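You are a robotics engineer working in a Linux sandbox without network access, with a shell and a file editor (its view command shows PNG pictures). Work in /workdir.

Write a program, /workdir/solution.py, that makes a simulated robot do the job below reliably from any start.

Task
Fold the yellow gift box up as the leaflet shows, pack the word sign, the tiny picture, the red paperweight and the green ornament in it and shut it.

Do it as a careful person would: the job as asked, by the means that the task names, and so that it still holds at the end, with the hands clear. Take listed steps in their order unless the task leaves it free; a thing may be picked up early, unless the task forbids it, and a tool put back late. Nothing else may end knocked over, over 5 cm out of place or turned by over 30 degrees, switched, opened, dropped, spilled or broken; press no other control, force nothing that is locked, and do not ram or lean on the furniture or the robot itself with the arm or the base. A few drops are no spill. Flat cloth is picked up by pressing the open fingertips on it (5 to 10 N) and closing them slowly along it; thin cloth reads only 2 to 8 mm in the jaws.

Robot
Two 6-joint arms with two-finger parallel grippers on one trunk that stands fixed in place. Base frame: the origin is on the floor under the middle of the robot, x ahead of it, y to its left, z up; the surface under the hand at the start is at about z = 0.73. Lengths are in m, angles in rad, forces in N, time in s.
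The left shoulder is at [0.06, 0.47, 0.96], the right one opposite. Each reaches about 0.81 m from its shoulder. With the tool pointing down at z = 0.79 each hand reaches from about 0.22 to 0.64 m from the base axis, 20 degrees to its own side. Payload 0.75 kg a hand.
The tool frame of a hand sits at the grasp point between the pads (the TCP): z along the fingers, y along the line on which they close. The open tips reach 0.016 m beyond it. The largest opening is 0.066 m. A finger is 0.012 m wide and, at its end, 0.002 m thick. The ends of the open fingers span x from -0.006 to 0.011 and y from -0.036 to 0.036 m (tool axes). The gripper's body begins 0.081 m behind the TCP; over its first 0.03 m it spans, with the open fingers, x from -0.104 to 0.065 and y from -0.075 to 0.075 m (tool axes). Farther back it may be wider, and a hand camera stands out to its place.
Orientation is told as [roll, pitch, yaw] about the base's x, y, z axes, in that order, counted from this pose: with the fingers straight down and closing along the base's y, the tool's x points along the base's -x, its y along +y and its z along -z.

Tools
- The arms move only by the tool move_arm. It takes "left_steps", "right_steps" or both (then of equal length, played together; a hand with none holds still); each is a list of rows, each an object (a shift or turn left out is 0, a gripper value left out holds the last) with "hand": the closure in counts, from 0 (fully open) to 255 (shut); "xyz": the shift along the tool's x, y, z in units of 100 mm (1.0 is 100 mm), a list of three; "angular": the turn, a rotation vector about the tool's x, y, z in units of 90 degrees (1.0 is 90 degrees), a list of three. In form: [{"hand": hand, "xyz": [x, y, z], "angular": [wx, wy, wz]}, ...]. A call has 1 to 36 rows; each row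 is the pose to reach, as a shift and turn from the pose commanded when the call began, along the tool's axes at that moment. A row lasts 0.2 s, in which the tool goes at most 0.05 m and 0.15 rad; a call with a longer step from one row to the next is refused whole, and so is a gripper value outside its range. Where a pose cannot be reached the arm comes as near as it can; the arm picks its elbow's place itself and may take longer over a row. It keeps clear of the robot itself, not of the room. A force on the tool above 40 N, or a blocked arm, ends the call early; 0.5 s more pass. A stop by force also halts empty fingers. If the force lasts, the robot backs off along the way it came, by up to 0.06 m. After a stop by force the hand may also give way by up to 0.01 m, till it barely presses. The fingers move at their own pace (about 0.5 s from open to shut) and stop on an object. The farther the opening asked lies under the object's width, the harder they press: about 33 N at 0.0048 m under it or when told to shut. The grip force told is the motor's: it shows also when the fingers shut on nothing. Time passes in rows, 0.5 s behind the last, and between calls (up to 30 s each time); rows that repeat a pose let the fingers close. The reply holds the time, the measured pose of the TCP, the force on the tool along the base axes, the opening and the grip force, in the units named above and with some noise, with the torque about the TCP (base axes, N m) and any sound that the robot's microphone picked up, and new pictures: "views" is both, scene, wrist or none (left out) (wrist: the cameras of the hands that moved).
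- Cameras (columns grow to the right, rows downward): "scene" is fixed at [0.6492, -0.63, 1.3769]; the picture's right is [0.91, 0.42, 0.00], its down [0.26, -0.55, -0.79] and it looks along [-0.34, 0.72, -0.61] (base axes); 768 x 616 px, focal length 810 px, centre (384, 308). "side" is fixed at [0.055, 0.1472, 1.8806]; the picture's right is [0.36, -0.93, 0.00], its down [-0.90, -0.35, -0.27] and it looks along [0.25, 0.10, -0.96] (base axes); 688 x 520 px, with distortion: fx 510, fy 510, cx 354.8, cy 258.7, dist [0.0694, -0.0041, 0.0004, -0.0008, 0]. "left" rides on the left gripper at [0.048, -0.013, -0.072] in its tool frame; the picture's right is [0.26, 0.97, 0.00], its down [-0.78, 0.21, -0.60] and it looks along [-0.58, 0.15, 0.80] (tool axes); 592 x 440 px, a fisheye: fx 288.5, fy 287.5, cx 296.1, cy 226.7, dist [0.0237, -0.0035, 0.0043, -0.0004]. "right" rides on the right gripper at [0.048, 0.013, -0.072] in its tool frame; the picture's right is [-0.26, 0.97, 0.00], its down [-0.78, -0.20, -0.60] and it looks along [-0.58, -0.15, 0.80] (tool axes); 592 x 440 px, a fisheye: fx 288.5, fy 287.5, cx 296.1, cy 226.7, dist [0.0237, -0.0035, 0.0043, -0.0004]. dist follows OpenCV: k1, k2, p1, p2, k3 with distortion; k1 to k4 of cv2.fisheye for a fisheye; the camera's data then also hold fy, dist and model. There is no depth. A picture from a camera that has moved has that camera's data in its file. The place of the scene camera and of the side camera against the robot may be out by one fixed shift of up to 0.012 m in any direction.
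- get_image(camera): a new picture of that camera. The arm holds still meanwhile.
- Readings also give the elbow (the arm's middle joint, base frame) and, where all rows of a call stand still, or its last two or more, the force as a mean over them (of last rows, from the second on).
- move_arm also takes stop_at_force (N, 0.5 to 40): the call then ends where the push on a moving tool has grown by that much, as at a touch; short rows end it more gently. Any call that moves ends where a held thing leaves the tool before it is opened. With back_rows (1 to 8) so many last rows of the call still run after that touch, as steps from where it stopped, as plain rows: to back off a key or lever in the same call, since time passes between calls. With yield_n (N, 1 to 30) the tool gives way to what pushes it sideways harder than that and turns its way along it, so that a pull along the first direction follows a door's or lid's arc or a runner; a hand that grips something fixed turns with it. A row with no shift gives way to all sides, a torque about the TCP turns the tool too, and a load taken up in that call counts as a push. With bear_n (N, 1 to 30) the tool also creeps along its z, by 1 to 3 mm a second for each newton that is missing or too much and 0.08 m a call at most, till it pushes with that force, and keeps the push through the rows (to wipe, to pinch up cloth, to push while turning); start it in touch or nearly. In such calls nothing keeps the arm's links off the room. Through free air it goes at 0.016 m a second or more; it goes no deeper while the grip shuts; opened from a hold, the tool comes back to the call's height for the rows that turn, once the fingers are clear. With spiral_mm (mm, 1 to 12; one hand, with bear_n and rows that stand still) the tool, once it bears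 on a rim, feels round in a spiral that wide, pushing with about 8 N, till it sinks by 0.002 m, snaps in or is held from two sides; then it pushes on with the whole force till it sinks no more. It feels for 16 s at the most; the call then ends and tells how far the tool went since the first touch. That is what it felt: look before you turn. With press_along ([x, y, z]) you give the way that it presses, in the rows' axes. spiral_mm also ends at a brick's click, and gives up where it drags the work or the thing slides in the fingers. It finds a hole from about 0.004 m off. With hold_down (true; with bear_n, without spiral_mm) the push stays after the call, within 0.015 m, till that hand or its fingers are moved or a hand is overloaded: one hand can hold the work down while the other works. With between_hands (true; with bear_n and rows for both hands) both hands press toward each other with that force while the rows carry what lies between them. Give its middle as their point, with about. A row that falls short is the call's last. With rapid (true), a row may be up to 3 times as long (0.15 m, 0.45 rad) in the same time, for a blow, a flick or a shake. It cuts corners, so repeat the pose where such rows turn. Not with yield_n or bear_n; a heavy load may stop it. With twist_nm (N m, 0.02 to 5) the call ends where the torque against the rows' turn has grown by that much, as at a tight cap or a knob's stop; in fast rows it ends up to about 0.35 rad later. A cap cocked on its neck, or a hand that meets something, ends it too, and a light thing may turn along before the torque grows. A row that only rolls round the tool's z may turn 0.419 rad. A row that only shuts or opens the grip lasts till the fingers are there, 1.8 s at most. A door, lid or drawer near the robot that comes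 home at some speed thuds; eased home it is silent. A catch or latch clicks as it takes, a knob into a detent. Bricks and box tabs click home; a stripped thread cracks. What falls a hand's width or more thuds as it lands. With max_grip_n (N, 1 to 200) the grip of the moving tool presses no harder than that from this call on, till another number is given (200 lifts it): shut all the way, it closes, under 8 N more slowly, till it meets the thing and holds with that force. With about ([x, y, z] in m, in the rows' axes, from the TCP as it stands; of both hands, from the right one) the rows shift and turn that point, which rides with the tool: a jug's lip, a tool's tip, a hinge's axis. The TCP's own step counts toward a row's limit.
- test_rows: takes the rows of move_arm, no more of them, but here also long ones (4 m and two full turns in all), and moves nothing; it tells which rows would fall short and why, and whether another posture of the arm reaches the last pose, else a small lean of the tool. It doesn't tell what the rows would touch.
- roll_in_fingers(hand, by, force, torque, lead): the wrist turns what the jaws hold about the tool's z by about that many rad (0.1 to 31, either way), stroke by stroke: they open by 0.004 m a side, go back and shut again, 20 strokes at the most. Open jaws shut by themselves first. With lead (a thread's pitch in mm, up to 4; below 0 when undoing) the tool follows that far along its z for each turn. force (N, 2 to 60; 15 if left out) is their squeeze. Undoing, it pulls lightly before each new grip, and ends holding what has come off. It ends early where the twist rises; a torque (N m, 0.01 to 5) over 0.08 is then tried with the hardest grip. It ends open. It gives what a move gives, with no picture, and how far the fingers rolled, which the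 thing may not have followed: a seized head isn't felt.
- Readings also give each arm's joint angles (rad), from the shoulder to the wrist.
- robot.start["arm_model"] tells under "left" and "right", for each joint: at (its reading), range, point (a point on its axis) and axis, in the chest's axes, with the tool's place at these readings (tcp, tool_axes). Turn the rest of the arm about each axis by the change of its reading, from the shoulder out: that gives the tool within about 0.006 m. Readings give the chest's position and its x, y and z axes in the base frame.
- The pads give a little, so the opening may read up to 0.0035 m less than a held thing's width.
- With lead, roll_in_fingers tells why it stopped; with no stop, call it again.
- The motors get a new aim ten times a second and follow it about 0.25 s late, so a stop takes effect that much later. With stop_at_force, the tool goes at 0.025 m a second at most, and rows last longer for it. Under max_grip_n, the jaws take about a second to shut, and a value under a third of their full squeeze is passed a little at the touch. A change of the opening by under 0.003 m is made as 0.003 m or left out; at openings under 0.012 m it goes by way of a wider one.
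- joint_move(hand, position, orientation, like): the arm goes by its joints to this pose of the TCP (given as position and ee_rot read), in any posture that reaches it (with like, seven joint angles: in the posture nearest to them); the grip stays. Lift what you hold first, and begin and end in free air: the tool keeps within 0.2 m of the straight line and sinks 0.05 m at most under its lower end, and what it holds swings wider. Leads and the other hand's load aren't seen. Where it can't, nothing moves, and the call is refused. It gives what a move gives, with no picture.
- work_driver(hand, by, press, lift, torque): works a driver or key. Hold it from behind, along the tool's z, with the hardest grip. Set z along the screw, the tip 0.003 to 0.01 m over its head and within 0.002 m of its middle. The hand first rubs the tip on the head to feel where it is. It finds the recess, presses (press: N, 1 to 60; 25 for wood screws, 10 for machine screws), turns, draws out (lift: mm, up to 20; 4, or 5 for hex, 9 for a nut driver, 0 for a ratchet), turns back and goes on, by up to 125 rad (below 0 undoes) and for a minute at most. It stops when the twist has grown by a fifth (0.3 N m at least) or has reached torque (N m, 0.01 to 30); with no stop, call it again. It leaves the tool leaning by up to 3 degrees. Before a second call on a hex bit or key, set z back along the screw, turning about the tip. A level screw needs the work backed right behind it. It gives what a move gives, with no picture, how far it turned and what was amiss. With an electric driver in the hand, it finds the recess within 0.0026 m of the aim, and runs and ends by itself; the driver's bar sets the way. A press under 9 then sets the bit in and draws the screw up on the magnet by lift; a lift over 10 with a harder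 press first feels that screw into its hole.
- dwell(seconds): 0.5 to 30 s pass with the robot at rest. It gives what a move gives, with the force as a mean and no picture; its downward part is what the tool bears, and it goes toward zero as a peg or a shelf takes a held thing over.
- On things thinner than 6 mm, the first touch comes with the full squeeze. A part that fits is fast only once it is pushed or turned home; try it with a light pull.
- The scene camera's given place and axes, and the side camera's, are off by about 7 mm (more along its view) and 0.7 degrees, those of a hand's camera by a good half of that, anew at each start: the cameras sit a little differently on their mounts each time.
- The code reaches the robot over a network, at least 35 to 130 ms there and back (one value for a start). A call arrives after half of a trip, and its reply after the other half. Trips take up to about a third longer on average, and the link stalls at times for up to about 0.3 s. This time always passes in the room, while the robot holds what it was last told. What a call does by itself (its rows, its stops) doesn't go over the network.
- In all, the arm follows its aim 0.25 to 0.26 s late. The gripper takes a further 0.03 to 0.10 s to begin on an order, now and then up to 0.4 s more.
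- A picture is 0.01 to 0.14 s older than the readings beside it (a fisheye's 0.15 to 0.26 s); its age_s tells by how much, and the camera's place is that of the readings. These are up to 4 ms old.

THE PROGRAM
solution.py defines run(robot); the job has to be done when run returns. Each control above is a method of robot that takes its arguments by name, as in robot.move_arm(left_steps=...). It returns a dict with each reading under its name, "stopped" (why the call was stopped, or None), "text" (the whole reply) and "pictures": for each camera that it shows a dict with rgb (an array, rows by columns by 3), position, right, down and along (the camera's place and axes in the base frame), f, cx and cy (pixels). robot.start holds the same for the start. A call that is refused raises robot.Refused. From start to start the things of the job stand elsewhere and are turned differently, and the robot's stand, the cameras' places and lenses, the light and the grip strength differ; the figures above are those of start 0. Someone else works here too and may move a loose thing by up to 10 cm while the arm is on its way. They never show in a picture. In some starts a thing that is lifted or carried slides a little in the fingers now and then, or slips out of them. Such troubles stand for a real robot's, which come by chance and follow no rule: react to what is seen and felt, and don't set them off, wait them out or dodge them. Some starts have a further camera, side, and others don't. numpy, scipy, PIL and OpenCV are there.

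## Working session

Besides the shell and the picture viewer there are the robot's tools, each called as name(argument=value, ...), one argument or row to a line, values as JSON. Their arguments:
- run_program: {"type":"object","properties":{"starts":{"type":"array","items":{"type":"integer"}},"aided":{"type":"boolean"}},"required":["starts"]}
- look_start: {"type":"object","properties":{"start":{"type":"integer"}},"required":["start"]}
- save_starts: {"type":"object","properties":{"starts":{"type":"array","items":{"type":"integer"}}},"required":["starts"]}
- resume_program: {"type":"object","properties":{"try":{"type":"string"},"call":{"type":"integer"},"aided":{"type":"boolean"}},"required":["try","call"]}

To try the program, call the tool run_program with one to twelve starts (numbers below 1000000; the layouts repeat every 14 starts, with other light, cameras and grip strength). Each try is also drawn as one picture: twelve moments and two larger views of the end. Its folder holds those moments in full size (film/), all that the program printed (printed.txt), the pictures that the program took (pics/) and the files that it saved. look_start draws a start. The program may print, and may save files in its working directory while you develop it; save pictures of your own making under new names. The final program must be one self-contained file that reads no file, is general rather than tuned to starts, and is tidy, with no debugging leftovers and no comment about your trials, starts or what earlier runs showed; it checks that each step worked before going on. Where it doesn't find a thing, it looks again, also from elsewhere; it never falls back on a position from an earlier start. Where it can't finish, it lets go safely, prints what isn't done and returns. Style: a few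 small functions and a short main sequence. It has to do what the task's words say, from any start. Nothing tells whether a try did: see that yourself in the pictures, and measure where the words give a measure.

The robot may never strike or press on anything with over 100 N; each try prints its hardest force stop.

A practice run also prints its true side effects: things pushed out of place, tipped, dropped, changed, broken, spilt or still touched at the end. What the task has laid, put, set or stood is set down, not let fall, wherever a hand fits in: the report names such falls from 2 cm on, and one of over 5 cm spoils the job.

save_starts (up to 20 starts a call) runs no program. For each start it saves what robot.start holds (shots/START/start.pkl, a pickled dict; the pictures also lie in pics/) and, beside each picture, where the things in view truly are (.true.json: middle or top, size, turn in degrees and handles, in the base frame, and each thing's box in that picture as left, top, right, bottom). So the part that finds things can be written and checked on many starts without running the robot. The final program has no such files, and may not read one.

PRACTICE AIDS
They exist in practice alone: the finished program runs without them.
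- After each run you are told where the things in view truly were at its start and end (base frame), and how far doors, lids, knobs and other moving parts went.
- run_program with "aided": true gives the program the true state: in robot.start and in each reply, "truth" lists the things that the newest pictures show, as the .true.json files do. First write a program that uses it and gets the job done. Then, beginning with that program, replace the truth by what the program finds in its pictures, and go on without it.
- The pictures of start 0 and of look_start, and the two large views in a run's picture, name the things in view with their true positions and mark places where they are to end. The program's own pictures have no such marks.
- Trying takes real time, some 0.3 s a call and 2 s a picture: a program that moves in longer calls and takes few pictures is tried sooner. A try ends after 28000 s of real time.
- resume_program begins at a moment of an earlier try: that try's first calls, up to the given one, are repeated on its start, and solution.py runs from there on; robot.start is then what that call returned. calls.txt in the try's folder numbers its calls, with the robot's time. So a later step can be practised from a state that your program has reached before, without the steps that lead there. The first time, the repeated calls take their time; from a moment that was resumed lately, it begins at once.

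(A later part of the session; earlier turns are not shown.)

run_program(
  starts=[1,11,12,14,16,19,21,22,23,24],
  aided=true,
)

```text
start 1: the program ran to its end; ended at 843 s after 342 calls; force stops 0; side effects: none; picture: runs/092_start1/film.png
truly, at the start (base frame, m): yellow gift box middle [0.292, 0.093, 0.731], turned -47.0 degrees; word sign middle [0.559, -0.056, 0.75], turned -60.0 degrees; yellow gift box inside top [0.293, 0.094, 0.733], turned -47.0 degrees; tiny picture middle [0.596, -0.151, 0.748], turned -74.0 degrees; red paperweight middle [0.466, -0.092, 0.751], turned -52.0 degrees; green ornament middle [0.504, -0.179, 0.75], turned -86.0 degrees; yellow gift box back wall middle [0.358, 0.154, 0.731], turned to -0.0 degrees (shut 90.0, open 0.0); yellow gift box right back ear middle [0.429, 0.076, 0.731], turned to 0.0 degrees (shut 90.0, open 0.0); yellow gift box right side middle [0.363, 0.015, 0.731], turned to 0.0 degrees (shut 90.0, open 0.0); yellow gift box left back ear middle [0.287, 0.231, 0.731], turned to 0.0 degrees (shut 90.0, open 0.0); yellow gift box lid middle [0.421, 0.211, 0.731], turned to -0.0 degrees (shut 90.0, open 0.0); yellow gift box left side middle [0.221, 0.17, 0.731], turned to 0.0 degrees (shut 90.0, open 0.0); yellow gift box right front ear middle [0.296, -0.046, 0.731], turned to 0.0 degrees (shut 90.0, open 0.0); yellow gift box front wall middle [0.225, 0.032, 0.731], turned to -0.0 degrees (shut 90.0, open 0.0); yellow gift box right lid wing middle [0.488, 0.143, 0.731], turned to 0.0 degrees (shut 90.0, open 0.0); yellow gift box left lid wing middle [0.358, 0.283, 0.731], turned to 0.0 degrees (shut 90.0, open 0.0)
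truly, at the end (base frame, m): yellow gift box middle [0.293, 0.099, 0.731], turned -47.0 degrees; word sign middle [0.559, -0.056, 0.75], turned -60.0 degrees; yellow gift box inside top [0.294, 0.101, 0.733], turned -47.0 degrees; tiny picture middle [0.596, -0.151, 0.748], turned -74.0 degrees; red paperweight middle [0.466, -0.092, 0.751], turned -52.0 degrees; green ornament middle [0.504, -0.179, 0.75], turned -86.0 degrees; yellow gift box left back ear middle [0.286, 0.237, 0.732], turned to 0.1 degrees (shut 90.0, open 0.0); yellow gift box left lid wing middle [0.357, 0.291, 0.732], turned to -0.0 degrees (shut 90.0, open 0.0); yellow gift box left side middle [0.221, 0.176, 0.732], turned to 1.1 degrees (shut 90.0, open 0.0); yellow gift box lid middle [0.42, 0.219, 0.732], turned to 0.0 degrees (shut 90.0, open 0.0); yellow gift box back wall middle [0.358, 0.161, 0.731], turned to 0.0 degrees (shut 90.0, open 0.0); yellow gift box lid flap middle [0.479, 0.274, 0.732], turned to -0.0 degrees (shut 90.0, open 0.0); yellow gift box left front ear middle [0.154, 0.113, 0.732], turned to -0.1 degrees (shut 90.0, open 0.0); yellow gift box right lid wing middle [0.488, 0.151, 0.732], turned to 0.8 degrees (shut 90.0, open 0.0); yellow gift box right back ear middle [0.43, 0.084, 0.732], turned to 1.2 degrees (shut 90.0, open 0.0); yellow gift box front wall middle [0.227, 0.038, 0.732], turned to 0.1 degrees (shut 90.0, open 0.0)
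truly, parts that move: yellow gift box back wall turns from 90 (shut) to 0 (open) degrees: -0 at the start, -0 to 2.5 on the way, 0 at the end; yellow gift box right back ear turns from 90 (shut) to 0 (open) degrees: 0 at the start, 0 to 1.2 on the way, 1.2 at the end; yellow gift box right side turns from 90 (shut) to 0 (open) degrees: 0 at the start, 0 to 8.6 on the way, -0 at the end; yellow gift box left back ear turns from 90 (shut) to 0 (open) degrees: 0 at the start, 0 to 0.2 on the way, 0.1 at the end; yellow gift box lid turns from 90 (shut) to 0 (open) degrees: -0 at the start, -0.1 to 0.4 on the way, 0 at the end; yellow gift box left side turns from 90 (shut) to 0 (open) degrees: 0 at the start, -0.2 to 1.2 on the way, 1.1 at the end; yellow gift box right front ear turns from 90 (shut) to 0 (open) degrees: 0 at the start, 0 to 0.2 on the way, 0.2 at the end; yellow gift box front wall turns from 90 (shut) to 0 (open) degrees: -0 at the start, -0 to 0.3 on the way, 0.1 at the end
FAILED Trouble('the crease of the right side is not folded')

start 11: the program ran to its end; ended at 2181 s after 809 calls; force stops 0; side effects: none; picture: runs/092_start11/film.png
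truly, at the start (base frame, m): yellow gift box middle [0.377, 0.061, 0.731], turned -60.0 degrees; word sign middle [0.537, -0.069, 0.75], turned -48.0 degrees; yellow gift box inside top [0.378, 0.062, 0.733], turned -60.0 degrees; tiny picture middle [0.592, -0.154, 0.748], turned -62.0 degrees; red paperweight middle [0.453, -0.123, 0.751], turned -40.0 degrees; green ornament middle [0.508, -0.2, 0.75], turned -74.0 degrees; yellow gift box left front ear middle [0.245, 0.105, 0.731], turned to 0.0 degrees (shut 90.0, open 0.0); yellow gift box right front ear middle [0.351, -0.076, 0.731], turned to 0.0 degrees (shut 90.0, open 0.0); yellow gift box front wall middle [0.299, 0.015, 0.731], turned to -0.0 degrees (shut 90.0, open 0.0); yellow gift box wall top middle [0.279, 0.004, 0.731], turned to -0.0 degrees (shut 90.0, open 0.0); yellow gift box left side middle [0.323, 0.152, 0.731], turned to 0.0 degrees (shut 90.0, open 0.0); yellow gift box inner wall middle [0.26, -0.008, 0.731], turned to 0.0 degrees (shut 90.0, open 0.0); gift board middle [0.52, -0.13, 0.734], turned -54.0 degrees; yellow gift box right side middle [0.43, -0.03, 0.731], turned to 0.0 degrees (shut 90.0, open 0.0); yellow gift box left back ear middle [0.401, 0.197, 0.731], turned to 0.0 degrees (shut 90.0, open 0.0); yellow gift box back wall middle [0.454, 0.107, 0.731], turned to -0.0 degrees (shut 90.0, open 0.0)
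truly, at the end (base frame, m): yellow gift box middle [0.354, 0.07, 0.731], turned -21.0 degrees; word sign middle [0.537, -0.069, 0.75], turned -48.0 degrees; yellow gift box inside top [0.354, 0.072, 0.733], turned -21.0 degrees; tiny picture middle [0.592, -0.154, 0.748], turned -62.0 degrees; red paperweight middle [0.453, -0.123, 0.751], turned -40.0 degrees; green ornament middle [0.508, -0.2, 0.75], turned -74.0 degrees; yellow gift box left lid wing middle [0.33, 0.271, 0.732], turned to 0.9 degrees (shut 90.0, open 0.0); yellow gift box left back ear middle [0.319, 0.159, 0.752], turned to 81.3 degrees (shut 90.0, open 0.0); yellow gift box lid middle [0.418, 0.233, 0.732], turned to -0.1 degrees (shut 90.0, open 0.0); yellow gift box lid flap middle [0.447, 0.308, 0.732], turned to 0.0 degrees (shut 90.0, open 0.0); yellow gift box back wall middle [0.387, 0.154, 0.732], turned to 0.1 degrees (shut 90.0, open 0.0); yellow gift box left side middle [0.273, 0.102, 0.751], turned to 86.6 degrees (shut 90.0, open 0.0); yellow gift box right lid wing middle [0.508, 0.201, 0.732], turned to 0.5 degrees (shut 90.0, open 0.0); yellow gift box right back ear middle [0.478, 0.112, 0.75], turned to -39.9 degrees (shut 90.0, open 0.0); yellow gift box left front ear middle [0.27, 0.029, 0.752], turned to 87.4 degrees (shut 90.0, open 0.0); yellow gift box wall top middle [0.319, -0.017, 0.766], turned to 42.4 degrees (shut 90.0, open 0.0)
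truly, parts that move: yellow gift box left front ear turns from 90 (shut) to 0 (open) degrees: 0 at the start, -64 to 157.8 on the way, 87.4 at the end; yellow gift box right front ear turns from 90 (shut) to 0 (open) degrees: 0 at the start, -72.2 to 154.8 on the way, 89.5 at the end; yellow gift box front wall turns from 90 (shut) to 0 (open) degrees: -0 at the start, -0.7 to 92.1 on the way, 53.5 at the end; yellow gift box wall top turns from 90 (shut) to 0 (open) degrees: -0 at the start, -0.1 to 79.8 on the way, 42.4 at the end; yellow gift box left side turns from 90 (shut) to 0 (open) degrees: 0 at the start, -0.1 to 155.9 on the way, 86.6 at the end; yellow gift box inner wall turns from 90 (shut) to 0 (open) degrees: 0 at the start, 0 to 129.8 on the way, 74.3 at the end; yellow gift box right side turns from 90 (shut) to 0 (open) degrees: 0 at the start, 0 to 158.5 on the way, 88.1 at the end; yellow gift box left back ear turns from 90 (shut) to 0 (open) degrees: 0 at the start, -64 to 142.8 on the way, 81.3 at the end
FAILED Trouble('the crease of the front is not folded')

start 12: the program ran to its end; ended at 3153 s after 1165 calls; force stops 0; side effects: none; picture: runs/092_start12/film.png
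truly, at the start (base frame, m): yellow gift box middle [0.383, 0.166, 0.731], turned -31.0 degrees; word sign middle [0.507, -0.035, 0.75], turned -30.0 degrees; yellow gift box inside top [0.384, 0.167, 0.733], turned -31.0 degrees; tiny picture middle [0.586, -0.099, 0.748], turned -44.0 degrees; red paperweight middle [0.444, -0.113, 0.751], turned -22.0 degrees; green ornament middle [0.521, -0.169, 0.75], turned -56.0 degrees; yellow gift box front wall middle [0.336, 0.089, 0.731], turned to -0.0 degrees (shut 90.0, open 0.0); yellow gift box left front ear middle [0.246, 0.142, 0.731], turned to 0.0 degrees (shut 90.0, open 0.0); yellow gift box left side middle [0.293, 0.221, 0.731], turned to 0.0 degrees (shut 90.0, open 0.0); yellow gift box wall top middle [0.324, 0.069, 0.731], turned to -0.0 degrees (shut 90.0, open 0.0); yellow gift box inner wall middle [0.312, 0.05, 0.731], turned to 0.0 degrees (shut 90.0, open 0.0); yellow gift box back wall middle [0.43, 0.243, 0.731], turned to -0.0 degrees (shut 90.0, open 0.0); yellow gift box left back ear middle [0.34, 0.297, 0.731], turned to 0.0 degrees (shut 90.0, open 0.0); gift board middle [0.51, -0.099, 0.734], turned -36.0 degrees; yellow gift box right front ear middle [0.425, 0.033, 0.731], turned to 0.0 degrees (shut 90.0, open 0.0); yellow gift box right side middle [0.472, 0.111, 0.731], turned to 0.0 degrees (shut 90.0, open 0.0)
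truly, at the end (base frame, m): yellow gift box middle [0.315, 0.083, 0.731], turned -41.0 degrees; word sign middle [0.288, 0.077, 0.744], turned 139.0 degrees; yellow gift box inside top [0.317, 0.085, 0.733], turned -41.0 degrees; tiny picture middle [0.563, -0.061, 0.748], turned -74.0 degrees; red paperweight middle [0.446, -0.11, 0.751], turned -22.0 degrees; green ornament middle [0.524, -0.166, 0.75], turned -56.0 degrees; gift board middle [0.512, -0.096, 0.734], turned -36.0 degrees; yellow gift box right side middle [0.38, 0.027, 0.751], turned to 88.9 degrees (shut 90.0, open 0.0); yellow gift box right back ear middle [0.408, 0.092, 0.751], turned to 89.1 degrees (shut 90.0, open 0.0); yellow gift box left lid wing middle [0.37, 0.266, 0.762], turned to 96.1 degrees (shut 90.0, open 0.0); yellow gift box right front ear middle [0.317, -0.008, 0.751], turned to 89.5 degrees (shut 90.0, open 0.0); yellow gift box right lid wing middle [0.488, 0.163, 0.761], turned to 103.1 degrees (shut 90.0, open 0.0); yellow gift box left back ear middle [0.313, 0.177, 0.751], turned to 85.6 degrees (shut 90.0, open 0.0); yellow gift box lid flap middle [0.476, 0.267, 0.773], turned to 59.1 degrees (shut 90.0, open 0.0); yellow gift box lid middle [0.43, 0.214, 0.747], turned to 4.3 degrees (shut 90.0, open 0.0); yellow gift box wall top middle [0.271, 0.032, 0.771], turned to 79.4 degrees (shut 90.0, open 0.0)
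truly, parts that move: yellow gift box front wall turns from 90 (shut) to 0 (open) degrees: -0 at the start, -0 to 92.3 on the way, 89.3 at the end; yellow gift box left front ear turns from 90 (shut) to 0 (open) degrees: 0 at the start, -49.4 to 159.7 on the way, 89.5 at the end; yellow gift box left side turns from 90 (shut) to 0 (open) degrees: 0 at the start, -0.1 to 151.5 on the way, 88.4 at the end; yellow gift box wall top turns from 90 (shut) to 0 (open) degrees: -0 at the start, -0 to 91.7 on the way, 79.4 at the end; yellow gift box inner wall turns from 90 (shut) to 0 (open) degrees: 0 at the start, 0 to 109.9 on the way, 99.4 at the end; yellow gift box back wall turns from 90 (shut) to 0 (open) degrees: -0 at the start, -0.8 to 47 on the way, 5.8 at the end; yellow gift box left back ear turns from 90 (shut) to 0 (open) degrees: 0 at the start, -49.3 to 144.6 on the way, 85.6 at the end; yellow gift box right front ear turns from 90 (shut) to 0 (open) degrees: 0 at the start, -70.9 to 152.7 on the way, 89.5 at the end
tuck: the left hand has no free way
tiny picture: it is not in the hand
FAILED Trouble('the tiny picture is not in the box')

start 14: the program ran to its end; ended at 2490 s after 837 calls; force stops 1, the hardest at 40 N; side effects: none; picture: runs/092_start14/film.png
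truly, at the start (base frame, m): yellow gift box middle [0.325, 0.118, 0.731], turned -18.0 degrees; word sign middle [0.516, -0.037, 0.75], turned -32.0 degrees; yellow gift box inside top [0.326, 0.119, 0.733], turned -18.0 degrees; tiny picture middle [0.594, -0.103, 0.748], turned -46.0 degrees; red paperweight middle [0.451, -0.113, 0.751], turned -24.0 degrees; green ornament middle [0.526, -0.171, 0.75], turned -58.0 degrees; yellow gift box back wall middle [0.353, 0.204, 0.731], turned to -0.0 degrees (shut 90.0, open 0.0); yellow gift box left side middle [0.225, 0.15, 0.731], turned to 0.0 degrees (shut 90.0, open 0.0); gift board middle [0.517, -0.101, 0.734], turned -38.0 degrees; yellow gift box right side middle [0.425, 0.085, 0.731], turned to 0.0 degrees (shut 90.0, open 0.0); yellow gift box left back ear middle [0.253, 0.235, 0.731], turned to 0.0 degrees (shut 90.0, open 0.0); yellow gift box front wall middle [0.297, 0.032, 0.731], turned to -0.0 degrees (shut 90.0, open 0.0); yellow gift box right back ear middle [0.452, 0.171, 0.731], turned to 0.0 degrees (shut 90.0, open 0.0); yellow gift box right front ear middle [0.397, -0.002, 0.731], turned to 0.0 degrees (shut 90.0, open 0.0); yellow gift box wall top middle [0.29, 0.01, 0.731], turned to -0.0 degrees (shut 90.0, open 0.0); yellow gift box lid middle [0.379, 0.284, 0.731], turned to 0.0 degrees (shut 90.0, open 0.0)
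truly, at the end (base frame, m): yellow gift box middle [0.234, 0.119, 0.731], turned -41.0 degrees; word sign middle [0.203, 0.112, 0.744], turned 140.0 degrees; yellow gift box inside top [0.235, 0.12, 0.733], turned -41.0 degrees; tiny picture middle [0.593, -0.101, 0.748], turned -46.0 degrees; red paperweight middle [0.451, -0.113, 0.751], turned -24.0 degrees; green ornament middle [0.526, -0.171, 0.75], turned -58.0 degrees; yellow gift box left lid wing middle [0.286, 0.302, 0.765], turned to 95.1 degrees (shut 90.0, open 0.0); yellow gift box lid flap middle [0.391, 0.302, 0.778], turned to 59.5 degrees (shut 90.0, open 0.0); yellow gift box lid middle [0.347, 0.25, 0.75], turned to 4.7 degrees (shut 90.0, open 0.0); yellow gift box left back ear middle [0.23, 0.212, 0.751], turned to 86.3 degrees (shut 90.0, open 0.0); yellow gift box right lid wing middle [0.405, 0.199, 0.764], turned to 102.2 degrees (shut 90.0, open 0.0); yellow gift box back wall middle [0.292, 0.187, 0.734], turned to 7.3 degrees (shut 90.0, open 0.0); yellow gift box right back ear middle [0.325, 0.129, 0.75], turned to 89.2 degrees (shut 90.0, open 0.0); yellow gift box left side middle [0.168, 0.174, 0.751], turned to 88.7 degrees (shut 90.0, open 0.0); yellow gift box right side middle [0.298, 0.063, 0.751], turned to 90.8 degrees (shut 90.0, open 0.0); yellow gift box wall top middle [0.19, 0.067, 0.771], turned to 83.7 degrees (shut 90.0, open 0.0)
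truly, parts that move: yellow gift box back wall turns from 90 (shut) to 0 (open) degrees: -0 at the start, -1 to 47.1 on the way, 7.3 at the end; yellow gift box left side turns from 90 (shut) to 0 (open) degrees: 0 at the start, -0.1 to 159.3 on the way, 88.7 at the end; yellow gift box right side turns from 90 (shut) to 0 (open) degrees: 0 at the start, 0 to 158.7 on the way, 90.8 at the end; yellow gift box left back ear turns from 90 (shut) to 0 (open) degrees: 0 at the start, -75 to 145.4 on the way, 86.3 at the end; yellow gift box front wall turns from 90 (shut) to 0 (open) degrees: -0 at the start, -0.1 to 91.6 on the way, 89.2 at the end; yellow gift box right back ear turns from 90 (shut) to 0 (open) degrees: 0 at the start, -72.8 to 150.3 on the way, 89.2 at the end; yellow gift box right front ear turns from 90 (shut) to 0 (open) degrees: 0 at the start, -72.9 to 156.4 on the way, 89.5 at the end; yellow gift box wall top turns from 90 (shut) to 0 (open) degrees: -0 at the start, -0 to 93.8 on the way, 83.7 at the end
front: a hand was stopped by force
FAILED Trouble('the box is not to be made out')

start 16: the program ran to its end; ended at 2923 s after 1062 calls; force stops 0; side effects: none; picture: runs/092_start16/film.png
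truly, at the start (base frame, m): yellow gift box middle [0.311, 0.103, 0.731], turned -35.0 degrees; word sign middle [0.566, -0.016, 0.75], turned -58.0 degrees; yellow gift box inside top [0.312, 0.104, 0.733], turned -35.0 degrees; tiny picture middle [0.607, -0.11, 0.748], turned -72.0 degrees; red paperweight middle [0.474, -0.056, 0.751], turned -50.0 degrees; green ornament middle [0.516, -0.141, 0.75], turned -84.0 degrees; yellow gift box right front ear middle [0.344, -0.032, 0.731], turned to 0.0 degrees (shut 90.0, open 0.0); yellow gift box back wall middle [0.363, 0.177, 0.731], turned to -0.0 degrees (shut 90.0, open 0.0); yellow gift box right side middle [0.397, 0.042, 0.731], turned to 0.0 degrees (shut 90.0, open 0.0); gift board middle [0.539, -0.074, 0.734], turned -64.0 degrees; yellow gift box right back ear middle [0.448, 0.116, 0.731], turned to 0.0 degrees (shut 90.0, open 0.0); yellow gift box front wall middle [0.259, 0.029, 0.731], turned to -0.0 degrees (shut 90.0, open 0.0); yellow gift box left side middle [0.225, 0.164, 0.731], turned to 0.0 degrees (shut 90.0, open 0.0); yellow gift box left back ear middle [0.277, 0.237, 0.731], turned to 0.0 degrees (shut 90.0, open 0.0); yellow gift box wall top middle [0.246, 0.011, 0.731], turned to -0.0 degrees (shut 90.0, open 0.0); yellow gift box lid middle [0.412, 0.246, 0.731], turned to 0.0 degrees (shut 90.0, open 0.0)
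truly, at the end (base frame, m): yellow gift box middle [0.319, 0.083, 0.731], turned -42.0 degrees; word sign middle [0.29, 0.077, 0.744], turned 138.0 degrees; yellow gift box inside top [0.32, 0.084, 0.733], turned -42.0 degrees; tiny picture middle [0.621, -0.124, 0.748], turned -66.0 degrees; red paperweight middle [0.478, -0.077, 0.751], turned -45.0 degrees; green ornament middle [0.527, -0.158, 0.75], turned -79.0 degrees; gift board middle [0.544, -0.09, 0.734], turned -58.0 degrees; yellow gift box left lid wing middle [0.374, 0.266, 0.761], turned to 91.9 degrees (shut 90.0, open 0.0); yellow gift box left back ear middle [0.317, 0.176, 0.751], turned to 86.4 degrees (shut 90.0, open 0.0); yellow gift box lid flap middle [0.481, 0.265, 0.771], turned to 59.1 degrees (shut 90.0, open 0.0); yellow gift box right side middle [0.383, 0.026, 0.751], turned to 90.8 degrees (shut 90.0, open 0.0); yellow gift box left side middle [0.254, 0.14, 0.751], turned to 88.5 degrees (shut 90.0, open 0.0); yellow gift box lid middle [0.434, 0.213, 0.746], turned to 4.1 degrees (shut 90.0, open 0.0); yellow gift box back wall middle [0.379, 0.15, 0.733], turned to 5.5 degrees (shut 90.0, open 0.0); yellow gift box right back ear middle [0.411, 0.091, 0.751], turned to 89.6 degrees (shut 90.0, open 0.0); yellow gift box right front ear middle [0.32, -0.008, 0.751], turned to 89.5 degrees (shut 90.0, open 0.0)
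truly, parts that move: yellow gift box right front ear turns from 90 (shut) to 0 (open) degrees: 0 at the start, -64.3 to 155.4 on the way, 89.5 at the end; yellow gift box back wall turns from 90 (shut) to 0 (open) degrees: -0 at the start, -1.4 to 47 on the way, 5.5 at the end; yellow gift box right side turns from 90 (shut) to 0 (open) degrees: 0 at the start, -0.1 to 156 on the way, 90.8 at the end; yellow gift box right back ear turns from 90 (shut) to 0 (open) degrees: 0 at the start, -64.3 to 151.2 on the way, 89.6 at the end; yellow gift box front wall turns from 90 (shut) to 0 (open) degrees: -0 at the start, -0 to 93 on the way, 89.3 at the end; yellow gift box left side turns from 90 (shut) to 0 (open) degrees: 0 at the start, -0.1 to 157.1 on the way, 88.5 at the end; yellow gift box left back ear turns from 90 (shut) to 0 (open) degrees: 0 at the start, -68 to 145.9 on the way, 86.4 at the end; yellow gift box wall top turns from 90 (shut) to 0 (open) degrees: -0 at the start, -0 to 93.4 on the way, 83 at the end
FAILED Trouble('the tiny picture is not in the box')

start 19: the program ran to its end; ended at 3191 s after 1184 calls; force stops 1, the hardest at 40 N; side effects: none; picture: runs/092_start19/film.png
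truly, at the start (base frame, m): yellow gift box middle [0.329, -0.023, 0.731], turned -89.0 degrees; word sign middle [0.449, -0.223, 0.75], turned -79.0 degrees; yellow gift box inside top [0.331, -0.023, 0.733], turned -89.0 degrees; tiny picture middle [0.452, -0.325, 0.748], turned -93.0 degrees; red paperweight middle [0.349, -0.226, 0.751], turned -71.0 degrees; green ornament middle [0.357, -0.321, 0.75], turned -105.0 degrees; yellow gift box front wall middle [0.239, -0.026, 0.731], turned to -0.0 degrees (shut 90.0, open 0.0); yellow gift box wall top middle [0.216, -0.026, 0.731], turned to -0.0 degrees (shut 90.0, open 0.0); yellow gift box inner wall middle [0.193, -0.027, 0.731], turned to -0.0 degrees (shut 90.0, open 0.0); yellow gift box left side middle [0.326, 0.082, 0.731], turned to 0.0 degrees (shut 90.0, open 0.0); yellow gift box left front ear middle [0.235, 0.079, 0.731], turned to 0.0 degrees (shut 90.0, open 0.0); yellow gift box right side middle [0.332, -0.128, 0.731], turned to 0.0 degrees (shut 90.0, open 0.0); yellow gift box right front ear middle [0.24, -0.13, 0.731], turned to 0.0 degrees (shut 90.0, open 0.0); yellow gift box back wall middle [0.419, -0.021, 0.731], turned to -0.0 degrees (shut 90.0, open 0.0); yellow gift box left back ear middle [0.416, 0.084, 0.731], turned to 0.0 degrees (shut 90.0, open 0.0); yellow gift box right back ear middle [0.421, -0.126, 0.731], turned to 0.0 degrees (shut 90.0, open 0.0)
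truly, at the end (base frame, m): yellow gift box middle [0.318, 0.08, 0.731], turned -41.0 degrees; word sign middle [0.285, 0.074, 0.744], turned 139.0 degrees; yellow gift box inside top [0.319, 0.082, 0.733], turned -41.0 degrees; tiny picture middle [0.479, -0.32, 0.748], turned -89.0 degrees; red paperweight middle [0.351, -0.226, 0.751], turned -71.0 degrees; green ornament middle [0.359, -0.321, 0.75], turned -105.0 degrees; gift board middle [0.405, -0.266, 0.734], turned -85.0 degrees; yellow gift box left lid wing middle [0.372, 0.264, 0.761], turned to 93.6 degrees (shut 90.0, open 0.0); yellow gift box left back ear middle [0.315, 0.174, 0.751], turned to 87.4 degrees (shut 90.0, open 0.0); yellow gift box lid flap middle [0.479, 0.264, 0.771], turned to 60.0 degrees (shut 90.0, open 0.0); yellow gift box lid middle [0.433, 0.211, 0.746], turned to 3.9 degrees (shut 90.0, open 0.0); yellow gift box left side middle [0.253, 0.137, 0.751], turned to 88.4 degrees (shut 90.0, open 0.0); yellow gift box back wall middle [0.377, 0.148, 0.733], turned to 5.4 degrees (shut 90.0, open 0.0); yellow gift box right lid wing middle [0.491, 0.16, 0.76], turned to 103.2 degrees (shut 90.0, open 0.0); yellow gift box right back ear middle [0.41, 0.09, 0.751], turned to 87.3 degrees (shut 90.0, open 0.0); yellow gift box left front ear middle [0.227, 0.071, 0.752], turned to 89.5 degrees (shut 90.0, open 0.0)
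truly, parts that move: yellow gift box front wall turns from 90 (shut) to 0 (open) degrees: -0 at the start, -0 to 91.5 on the way, 89.3 at the end; yellow gift box wall top turns from 90 (shut) to 0 (open) degrees: -0 at the start, -1.2 to 93 on the way, 80.6 at the end; yellow gift box inner wall turns from 90 (shut) to 0 (open) degrees: -0 at the start, -1.3 to 110.6 on the way, 98.2 at the end; yellow gift box left side turns from 90 (shut) to 0 (open) degrees: 0 at the start, -0.1 to 156.6 on the way, 88.4 at the end; yellow gift box left front ear turns from 90 (shut) to 0 (open) degrees: 0 at the start, -66.4 to 161.7 on the way, 89.5 at the end; yellow gift box right side turns from 90 (shut) to 0 (open) degrees: 0 at the start, 0 to 155.9 on the way, 89.2 at the end; yellow gift box right front ear turns from 90 (shut) to 0 (open) degrees: 0 at the start, -64.1 to 150.1 on the way, 89.5 at the end; yellow gift box back wall turns from 90 (shut) to 0 (open) degrees: -0 at the start, -0.5 to 47.1 on the way, 5.4 at the end
front: a hand was stopped by force
FAILED Trouble('the tiny picture is not in the box')

start 21: the program ran to its end; ended at 2987 s after 1082 calls; force stops 0; side effects: none; picture: runs/092_start21/film.png
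truly, at the start (base frame, m): yellow gift box middle [0.352, 0.197, 0.731], turned -55.0 degrees; word sign middle [0.506, -0.021, 0.75], turned -32.0 degrees; yellow gift box inside top [0.353, 0.198, 0.733], turned -55.0 degrees; tiny picture middle [0.583, -0.088, 0.748], turned -46.0 degrees; red paperweight middle [0.44, -0.096, 0.751], turned -24.0 degrees; green ornament middle [0.515, -0.155, 0.75], turned -58.0 degrees; yellow gift box front wall middle [0.278, 0.146, 0.731], turned to -0.0 degrees (shut 90.0, open 0.0); yellow gift box wall top middle [0.259, 0.133, 0.731], turned to -0.0 degrees (shut 90.0, open 0.0); yellow gift box right front ear middle [0.336, 0.059, 0.731], turned to 0.0 degrees (shut 90.0, open 0.0); yellow gift box right side middle [0.412, 0.111, 0.731], turned to 0.0 degrees (shut 90.0, open 0.0); yellow gift box inner wall middle [0.24, 0.12, 0.731], turned to 0.0 degrees (shut 90.0, open 0.0); yellow gift box left front ear middle [0.217, 0.232, 0.731], turned to 0.0 degrees (shut 90.0, open 0.0); yellow gift box back wall middle [0.426, 0.248, 0.731], turned to -0.0 degrees (shut 90.0, open 0.0); yellow gift box left side middle [0.292, 0.284, 0.731], turned to 0.0 degrees (shut 90.0, open 0.0); yellow gift box right back ear middle [0.485, 0.162, 0.731], turned to 0.0 degrees (shut 90.0, open 0.0); yellow gift box left back ear middle [0.366, 0.334, 0.731], turned to 0.0 degrees (shut 90.0, open 0.0)
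truly, at the end (base frame, m): yellow gift box middle [0.308, 0.079, 0.731], turned -42.0 degrees; word sign middle [0.28, 0.075, 0.744], turned 138.0 degrees; yellow gift box inside top [0.309, 0.08, 0.733], turned -42.0 degrees; tiny picture middle [0.532, -0.031, 0.748], turned -47.0 degrees; red paperweight middle [0.441, -0.096, 0.751], turned -24.0 degrees; green ornament middle [0.515, -0.155, 0.75], turned -58.0 degrees; gift board middle [0.507, -0.085, 0.734], turned -38.0 degrees; yellow gift box right side middle [0.372, 0.022, 0.751], turned to 89.7 degrees (shut 90.0, open 0.0); yellow gift box right back ear middle [0.399, 0.086, 0.751], turned to 92.9 degrees (shut 90.0, open 0.0); yellow gift box right front ear middle [0.309, -0.012, 0.751], turned to 89.5 degrees (shut 90.0, open 0.0); yellow gift box left lid wing middle [0.364, 0.261, 0.763], turned to 95.7 degrees (shut 90.0, open 0.0); yellow gift box right lid wing middle [0.481, 0.157, 0.763], turned to 103.2 degrees (shut 90.0, open 0.0); yellow gift box left back ear middle [0.306, 0.173, 0.751], turned to 86.1 degrees (shut 90.0, open 0.0); yellow gift box wall top middle [0.263, 0.029, 0.771], turned to 82.6 degrees (shut 90.0, open 0.0); yellow gift box inner wall middle [0.265, 0.031, 0.752], turned to 96.3 degrees (shut 90.0, open 0.0); yellow gift box front wall middle [0.261, 0.026, 0.751], turned to 89.3 degrees (shut 90.0, open 0.0)
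truly, parts that move: yellow gift box front wall turns from 90 (shut) to 0 (open) degrees: -0 at the start, -0 to 92.8 on the way, 89.3 at the end; yellow gift box wall top turns from 90 (shut) to 0 (open) degrees: -0 at the start, -0 to 93.8 on the way, 82.6 at the end; yellow gift box right front ear turns from 90 (shut) to 0 (open) degrees: 0 at the start, -74.8 to 155.2 on the way, 89.5 at the end; yellow gift box right side turns from 90 (shut) to 0 (open) degrees: 0 at the start, 0 to 159.3 on the way, 89.7 at the end; yellow gift box inner wall turns from 90 (shut) to 0 (open) degrees: 0 at the start, 0 to 110 on the way, 96.3 at the end; yellow gift box left front ear turns from 90 (shut) to 0 (open) degrees: 0 at the start, -73.3 to 159.2 on the way, 89.5 at the end; yellow gift box back wall turns from 90 (shut) to 0 (open) degrees: -0 at the start, -0.5 to 47.1 on the way, 6.5 at the end; yellow gift box left side turns from 90 (shut) to 0 (open) degrees: 0 at the start, -0.1 to 158.8 on the way, 88.8 at the end
tiny picture: it is not where it was
FAILED Trouble('the tiny picture is not in the box')

start 22: the program ran to its end; ended at 2926 s after 1069 calls; force stops 0; side effects: none; picture: runs/092_start22/film.png
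truly, at the start (base frame, m): yellow gift box middle [0.382, 0.159, 0.731], turned -84.0 degrees; word sign middle [0.541, -0.05, 0.75], turned -53.0 degrees; yellow gift box inside top [0.384, 0.159, 0.733], turned -84.0 degrees; tiny picture middle [0.589, -0.14, 0.748], turned -67.0 degrees; red paperweight middle [0.453, -0.096, 0.751], turned -45.0 degrees; green ornament middle [0.501, -0.178, 0.75], turned -79.0 degrees; yellow gift box back wall middle [0.472, 0.169, 0.731], turned to -0.0 degrees (shut 90.0, open 0.0); yellow gift box front wall middle [0.292, 0.149, 0.731], turned to -0.0 degrees (shut 90.0, open 0.0); yellow gift box left side middle [0.371, 0.264, 0.731], turned to 0.0 degrees (shut 90.0, open 0.0); yellow gift box wall top middle [0.27, 0.147, 0.731], turned to -0.0 degrees (shut 90.0, open 0.0); yellow gift box right side middle [0.393, 0.055, 0.731], turned to 0.0 degrees (shut 90.0, open 0.0); yellow gift box left back ear middle [0.46, 0.273, 0.731], turned to 0.0 degrees (shut 90.0, open 0.0); yellow gift box left front ear middle [0.28, 0.254, 0.731], turned to 0.0 degrees (shut 90.0, open 0.0); yellow gift box inner wall middle [0.247, 0.145, 0.731], turned to 0.0 degrees (shut 90.0, open 0.0); yellow gift box right back ear middle [0.482, 0.065, 0.731], turned to 0.0 degrees (shut 90.0, open 0.0); yellow gift box right front ear middle [0.302, 0.045, 0.731], turned to 0.0 degrees (shut 90.0, open 0.0)
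truly, at the end (base frame, m): yellow gift box middle [0.32, 0.076, 0.731], turned -42.0 degrees; word sign middle [0.29, 0.07, 0.744], turned 138.0 degrees; yellow gift box inside top [0.321, 0.077, 0.733], turned -42.0 degrees; tiny picture middle [0.597, -0.135, 0.748], turned -62.0 degrees; red paperweight middle [0.454, -0.107, 0.751], turned -42.0 degrees; green ornament middle [0.506, -0.186, 0.75], turned -76.0 degrees; gift board middle [0.52, -0.117, 0.734], turned -56.0 degrees; yellow gift box left lid wing middle [0.377, 0.258, 0.765], turned to 95.6 degrees (shut 90.0, open 0.0); yellow gift box left back ear middle [0.319, 0.17, 0.751], turned to 86.2 degrees (shut 90.0, open 0.0); yellow gift box right side middle [0.383, 0.019, 0.751], turned to 91.2 degrees (shut 90.0, open 0.0); yellow gift box lid flap middle [0.482, 0.256, 0.778], turned to 58.9 degrees (shut 90.0, open 0.0); yellow gift box lid middle [0.436, 0.205, 0.75], turned to 4.4 degrees (shut 90.0, open 0.0); yellow gift box left side middle [0.256, 0.134, 0.751], turned to 88.7 degrees (shut 90.0, open 0.0); yellow gift box right front ear middle [0.32, -0.015, 0.75], turned to 89.5 degrees (shut 90.0, open 0.0); yellow gift box right back ear middle [0.412, 0.084, 0.75], turned to 88.3 degrees (shut 90.0, open 0.0); yellow gift box back wall middle [0.38, 0.143, 0.734], turned to 7.5 degrees (shut 90.0, open 0.0)
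truly, parts that move: yellow gift box back wall turns from 90 (shut) to 0 (open) degrees: -0 at the start, -0.4 to 46.9 on the way, 7.5 at the end; yellow gift box front wall turns from 90 (shut) to 0 (open) degrees: -0 at the start, -0 to 91.9 on the way, 89.3 at the end; yellow gift box left side turns from 90 (shut) to 0 (open) degrees: 0 at the start, -0.1 to 156.2 on the way, 88.7 at the end; yellow gift box wall top turns from 90 (shut) to 0 (open) degrees: -0 at the start, -0 to 97.3 on the way, 83.1 at the end; yellow gift box right side turns from 90 (shut) to 0 (open) degrees: 0 at the start, -0.1 to 156.6 on the way, 91.2 at the end; yellow gift box left back ear turns from 90 (shut) to 0 (open) degrees: 0 at the start, -65 to 145.3 on the way, 86.2 at the end; yellow gift box left front ear turns from 90 (shut) to 0 (open) degrees: 0 at the start, -65 to 155.2 on the way, 89.5 at the end; yellow gift box inner wall turns from 90 (shut) to 0 (open) degrees: 0 at the start, 0 to 109.6 on the way, 95.8 at the end
FAILED Trouble('the tiny picture is not in the box')

start 23: the program ran to its end; ended at 3926 s after 1544 calls; force stops 0; side effects: none; picture: runs/092_start23/film.png
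truly, at the start (base frame, m): yellow gift box middle [0.392, 0.175, 0.731], turned -21.0 degrees; word sign middle [0.552, -0.026, 0.75], turned -42.0 degrees; yellow gift box inside top [0.393, 0.176, 0.733], turned -21.0 degrees; tiny picture middle [0.616, -0.106, 0.748], turned -56.0 degrees; red paperweight middle [0.474, -0.089, 0.751], turned -34.0 degrees; green ornament middle [0.537, -0.16, 0.75], turned -68.0 degrees; yellow gift box front wall middle [0.36, 0.09, 0.731], turned to -0.0 degrees (shut 90.0, open 0.0); yellow gift box wall top middle [0.352, 0.069, 0.731], turned to -0.0 degrees (shut 90.0, open 0.0); yellow gift box left side middle [0.294, 0.212, 0.731], turned to 0.0 degrees (shut 90.0, open 0.0); yellow gift box back wall middle [0.424, 0.259, 0.731], turned to -0.0 degrees (shut 90.0, open 0.0); yellow gift box right side middle [0.491, 0.137, 0.731], turned to 0.0 degrees (shut 90.0, open 0.0); yellow gift box inner wall middle [0.344, 0.048, 0.731], turned to 0.0 degrees (shut 90.0, open 0.0); yellow gift box left front ear middle [0.262, 0.126, 0.731], turned to 0.0 degrees (shut 90.0, open 0.0); yellow gift box right front ear middle [0.458, 0.052, 0.731], turned to 0.0 degrees (shut 90.0, open 0.0); yellow gift box left back ear middle [0.326, 0.295, 0.731], turned to 0.0 degrees (shut 90.0, open 0.0); yellow gift box right back ear middle [0.522, 0.221, 0.731], turned to 0.0 degrees (shut 90.0, open 0.0)
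truly, at the end (base frame, m): yellow gift box middle [0.311, 0.077, 0.731], turned -41.0 degrees; word sign middle [0.279, 0.074, 0.744], turned 138.0 degrees; yellow gift box inside top [0.312, 0.078, 0.733], turned -41.0 degrees; tiny picture middle [0.612, -0.101, 0.748], turned -54.0 degrees; red paperweight middle [0.474, -0.089, 0.751], turned -34.0 degrees; green ornament middle [0.537, -0.16, 0.75], turned -68.0 degrees; gift board middle [0.542, -0.089, 0.734], turned -48.0 degrees; yellow gift box left lid wing middle [0.365, 0.261, 0.763], turned to 93.5 degrees (shut 90.0, open 0.0); yellow gift box left back ear middle [0.308, 0.171, 0.751], turned to 85.7 degrees (shut 90.0, open 0.0); yellow gift box right side middle [0.375, 0.021, 0.751], turned to 89.2 degrees (shut 90.0, open 0.0); yellow gift box lid flap middle [0.471, 0.26, 0.775], turned to 59.3 degrees (shut 90.0, open 0.0); yellow gift box lid middle [0.425, 0.208, 0.748], turned to 4.5 degrees (shut 90.0, open 0.0); yellow gift box left side middle [0.246, 0.134, 0.751], turned to 88.7 degrees (shut 90.0, open 0.0); yellow gift box right back ear middle [0.403, 0.086, 0.751], turned to 87.7 degrees (shut 90.0, open 0.0); yellow gift box right front ear middle [0.313, -0.014, 0.751], turned to 89.5 degrees (shut 90.0, open 0.0); yellow gift box back wall middle [0.37, 0.145, 0.734], turned to 6.2 degrees (shut 90.0, open 0.0)
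truly, parts that move: yellow gift box front wall turns from 90 (shut) to 0 (open) degrees: -0 at the start, -0.1 to 92.1 on the way, 89.2 at the end; yellow gift box wall top turns from 90 (shut) to 0 (open) degrees: -0 at the start, -0.1 to 92.6 on the way, 84.5 at the end; yellow gift box left side turns from 90 (shut) to 0 (open) degrees: 0 at the start, -0.1 to 155.1 on the way, 88.7 at the end; yellow gift box back wall turns from 90 (shut) to 0 (open) degrees: -0 at the start, -0.8 to 47 on the way, 6.2 at the end; yellow gift box right side turns from 90 (shut) to 0 (open) degrees: 0 at the start, 0 to 158.8 on the way, 89.2 at the end; yellow gift box inner wall turns from 90 (shut) to 0 (open) degrees: 0 at the start, 0 to 109.3 on the way, 94.4 at the end; yellow gift box left front ear turns from 90 (shut) to 0 (open) degrees: 0 at the start, -61.4 to 156.2 on the way, 89.5 at the end; yellow gift box right front ear turns from 90 (shut) to 0 (open) degrees: 0 at the start, -73.3 to 152.6 on the way, 89.5 at the end
left side: there is no place where both hands reach the box
left side: there is no place where both hands reach the box
FAILED Trouble('the tiny picture is not in the box')

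start 24: the program ran to its end; ended at 3025 s after 1060 calls; force stops 0; side effects: none; picture: runs/092_start24/film.png
truly, at the start (base frame, m): yellow gift box middle [0.384, 0.079, 0.731], turned -34.0 degrees; word sign middle [0.606, -0.049, 0.75], turned -56.0 degrees; yellow gift box inside top [0.385, 0.08, 0.733], turned -34.0 degrees; tiny picture middle [0.65, -0.141, 0.748], turned -70.0 degrees; red paperweight middle [0.516, -0.092, 0.751], turned -48.0 degrees; green ornament middle [0.561, -0.176, 0.75], turned -82.0 degrees; yellow gift box right front ear middle [0.42, -0.055, 0.731], turned to 0.0 degrees (shut 90.0, open 0.0); yellow gift box inner wall middle [0.308, -0.034, 0.731], turned to 0.0 degrees (shut 90.0, open 0.0); yellow gift box wall top middle [0.321, -0.015, 0.731], turned to -0.0 degrees (shut 90.0, open 0.0); yellow gift box front wall middle [0.334, 0.004, 0.731], turned to -0.0 degrees (shut 90.0, open 0.0); yellow gift box right side middle [0.471, 0.021, 0.731], turned to 0.0 degrees (shut 90.0, open 0.0); gift board middle [0.581, -0.108, 0.734], turned -62.0 degrees; yellow gift box left side middle [0.296, 0.137, 0.731], turned to 0.0 degrees (shut 90.0, open 0.0); yellow gift box left back ear middle [0.346, 0.211, 0.731], turned to 0.0 degrees (shut 90.0, open 0.0); yellow gift box left front ear middle [0.246, 0.061, 0.731], turned to 0.0 degrees (shut 90.0, open 0.0); yellow gift box back wall middle [0.434, 0.154, 0.731], turned to -0.0 degrees (shut 90.0, open 0.0)
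truly, at the end (base frame, m): yellow gift box middle [0.313, 0.072, 0.731], turned -42.0 degrees; word sign middle [0.282, 0.067, 0.744], turned -44.0 degrees; yellow gift box inside top [0.314, 0.074, 0.733], turned -42.0 degrees; tiny picture middle [0.313, 0.113, 0.742], turned -42.0 degrees; red paperweight middle [0.335, 0.029, 0.745], turned -43.0 degrees; green ornament middle [0.362, 0.069, 0.744], turned 18.0 degrees; yellow gift box left back ear middle [0.312, 0.165, 0.751], turned to 89.3 degrees (shut 90.0, open 0.0); yellow gift box left lid wing middle [0.258, 0.13, 0.753], turned to 97.3 degrees (shut 90.0, open 0.0); yellow gift box left side middle [0.25, 0.13, 0.751], turned to 89.7 degrees (shut 90.0, open 0.0); yellow gift box back wall middle [0.362, 0.125, 0.751], turned to 87.0 degrees (shut 90.0, open 0.0); yellow gift box lid middle [0.318, 0.078, 0.767], turned to 95.9 degrees (shut 90.0, open 0.0); yellow gift box right back ear middle [0.406, 0.08, 0.751], turned to 89.3 degrees (shut 90.0, open 0.0); yellow gift box left front ear middle [0.223, 0.064, 0.751], turned to 89.5 degrees (shut 90.0, open 0.0); yellow gift box wall top middle [0.268, 0.023, 0.771], turned to 82.1 degrees (shut 90.0, open 0.0); yellow gift box lid flap middle [0.273, 0.028, 0.749], turned to 81.6 degrees (shut 90.0, open 0.0); yellow gift box inner wall middle [0.27, 0.025, 0.752], turned to 98.4 degrees (shut 90.0, open 0.0)
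truly, parts that move: yellow gift box right front ear turns from 90 (shut) to 0 (open) degrees: 0 at the start, -74.3 to 150.1 on the way, 89.5 at the end; yellow gift box inner wall turns from 90 (shut) to 0 (open) degrees: 0 at the start, 0 to 109.9 on the way, 98.4 at the end; yellow gift box wall top turns from 90 (shut) to 0 (open) degrees: -0 at the start, -0.1 to 93.1 on the way, 82.1 at the end; yellow gift box front wall turns from 90 (shut) to 0 (open) degrees: -0 at the start, -0.2 to 92 on the way, 89.4 at the end; yellow gift box right side turns from 90 (shut) to 0 (open) degrees: 0 at the start, 0 to 159.1 on the way, 89.9 at the end; yellow gift box left side turns from 90 (shut) to 0 (open) degrees: 0 at the start, -0.1 to 156 on the way, 89.7 at the end; yellow gift box left back ear turns from 90 (shut) to 0 (open) degrees: 0 at the start, -64.5 to 147 on the way, 89.3 at the end; yellow gift box left front ear turns from 90 (shut) to 0 (open) degrees: 0 at the start, -64.5 to 159.9 on the way, 89.5 at the end
```

```bash
cd /workdir; wc -l src/*.py; python3 lg.py 092 12 2>&1 | tail -60 | cut -c1-220
```

```text
  131 src/p1.py
  237 src/p2.py
  132 src/p3.py
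  269 src/p4.py
   82 src/p5.py
  327 src/p6.py
  215 src/p7.py
  356 src/p8.py
   65 src/p9.py
 1814 total
--- start 12
survey 0.382 0.164 -31.8 (0.383 0.166 -31.0 tilt 0) 1854
survey@30
prise_side RS@30 w24l [LS 2/1 RS 6/7 c90]
prise_side RS@72 w23l [LS 0/0 RS 14/13 c90]
prise_side LS@116 swivel@116 [ c88] w29r [LS 20/18 RS 26/22 c86]
fold_side RS@199 w26r held(RS158) [RS 96/94 RFE -40/-40 RBE -37/-40 c84]
fold_side LS@227 w25l held(LS152) [LS 90/90 LFE -25/-26 LBE -24/-26 c86]
fold_ear RFE@256 carry@256 [ c81] w13r held(RFE153) [RS 86/86 RFE 91/91 c83]
fold_ear RBE@299 w25l held(RBE151) [RS 87/88 RBE 91/90 c86]
fold_ear LBE@325 w27l held(LBE145) [LS 84/83 LBE 87/86 c85]
fold_ear LFE@352 carry@352 [ c86] w12r held(LFE160) [LS 84/83 LFE 94/96 c88]
fold_front front@393 carry@393 [ c79] w19r stand_front@413 held(FW92 LFE133 RFE133) [FW 54/53 WT 0/2 IW 0/1 c85] latch_front@430 [FW 85/89 WT 123/77 IW 59/102 c79]
raise_lid back@475 carry@475 >> call 479 heard: click, click [ c79] w12l [BW 45/46 LID 14/12 c76]
turn_flap LW@531 w10l [BW 47/46 LID 11/12 c77] [BW 48/47 LID 8/10 LW 86/85 c81]
turn_flap RW@567 w9le [BW 43/47 LID 14/10 c71] [BW 42/42 LID 11/11 RW 88/85 c79]
turn_flap tuck@603 carry@603 [ c76] w16l [BW 42/42 LID 11/11 c76] !!the left hand has no free way [('turn_flap', 1459), ('clamp', 937 [BW 42/42 LID 10/11 TK -5/-5 c75]
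turn_flap tuck@652 carry@652 [ c80] w7le [BW 42/42 LID 11/10 c74] [BW 21/19 LID 8/10 TK 59/59 c81]
mash_wing LW@709 carry@709 [ c80] w14l [BW 23/21 LID 10/10 c78] [BW 5/5 LID 5/4 LW 98/96 c88]
mash_wing RW@764 w10l [BW 7/6 LID 5/4 c83] [BW 6/5 LID 2/4 RW 106/103 c84] carry@798 [ c78] wnon find_gift word sign 0.44 f9 err(-1 -1) in box (220 39 192) call 825 find_gift tiny picture 0.49 f9 err(-0 1) in box (322 46
move_gift word sign@845 [ c77] find_gift word sign 0.50 f3 err(-0 -1) in box (-17 -23 179) call 874 find_gift tiny picture 0.49 f9 err(1 1) in box (322 48 178) call 876
move_gift tiny picture@876 [ c73] find_gift tiny picture 0.49 f9 err(2 2) in box (321 51 178) call 914
move_gift tiny picture@914 [ c76] find_gift tiny picture 0.49 f9 err(1 1) in box (320 52 178) call 952
move_gift tiny picture@952 [ c76] find_gift tiny picture 0.49 f9 err(1 1) in box (318 54 178) call 990
move_gift tiny picture@990 [ c77] find_gift tiny picture 0.49 f9 err(1 1) in box (315 57 178) call 1028
move_gift tiny picture@1028 [ c76] find_gift tiny picture 0.49 f9 err(2 2) in box (311 56 178) call 1066
move_gift tiny picture@1066 [ c74] find_gift tiny picture 0.49 f9 err(1 2) in box (308 57 178) call 1104
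move_gift tiny picture@1104 [ c75] find_gift tiny picture 0.48 f9 err(2 2) in box (306 59 178) call 1142
move_gift tiny picture@1142 >> call 1149 stopped in row 5 (right hand): the held thing left the tool; the commanded pose is now the measur !!it is not in the hand [('move_gift', 1602), ('convey', 1578)] [ c77] find_gift 
```

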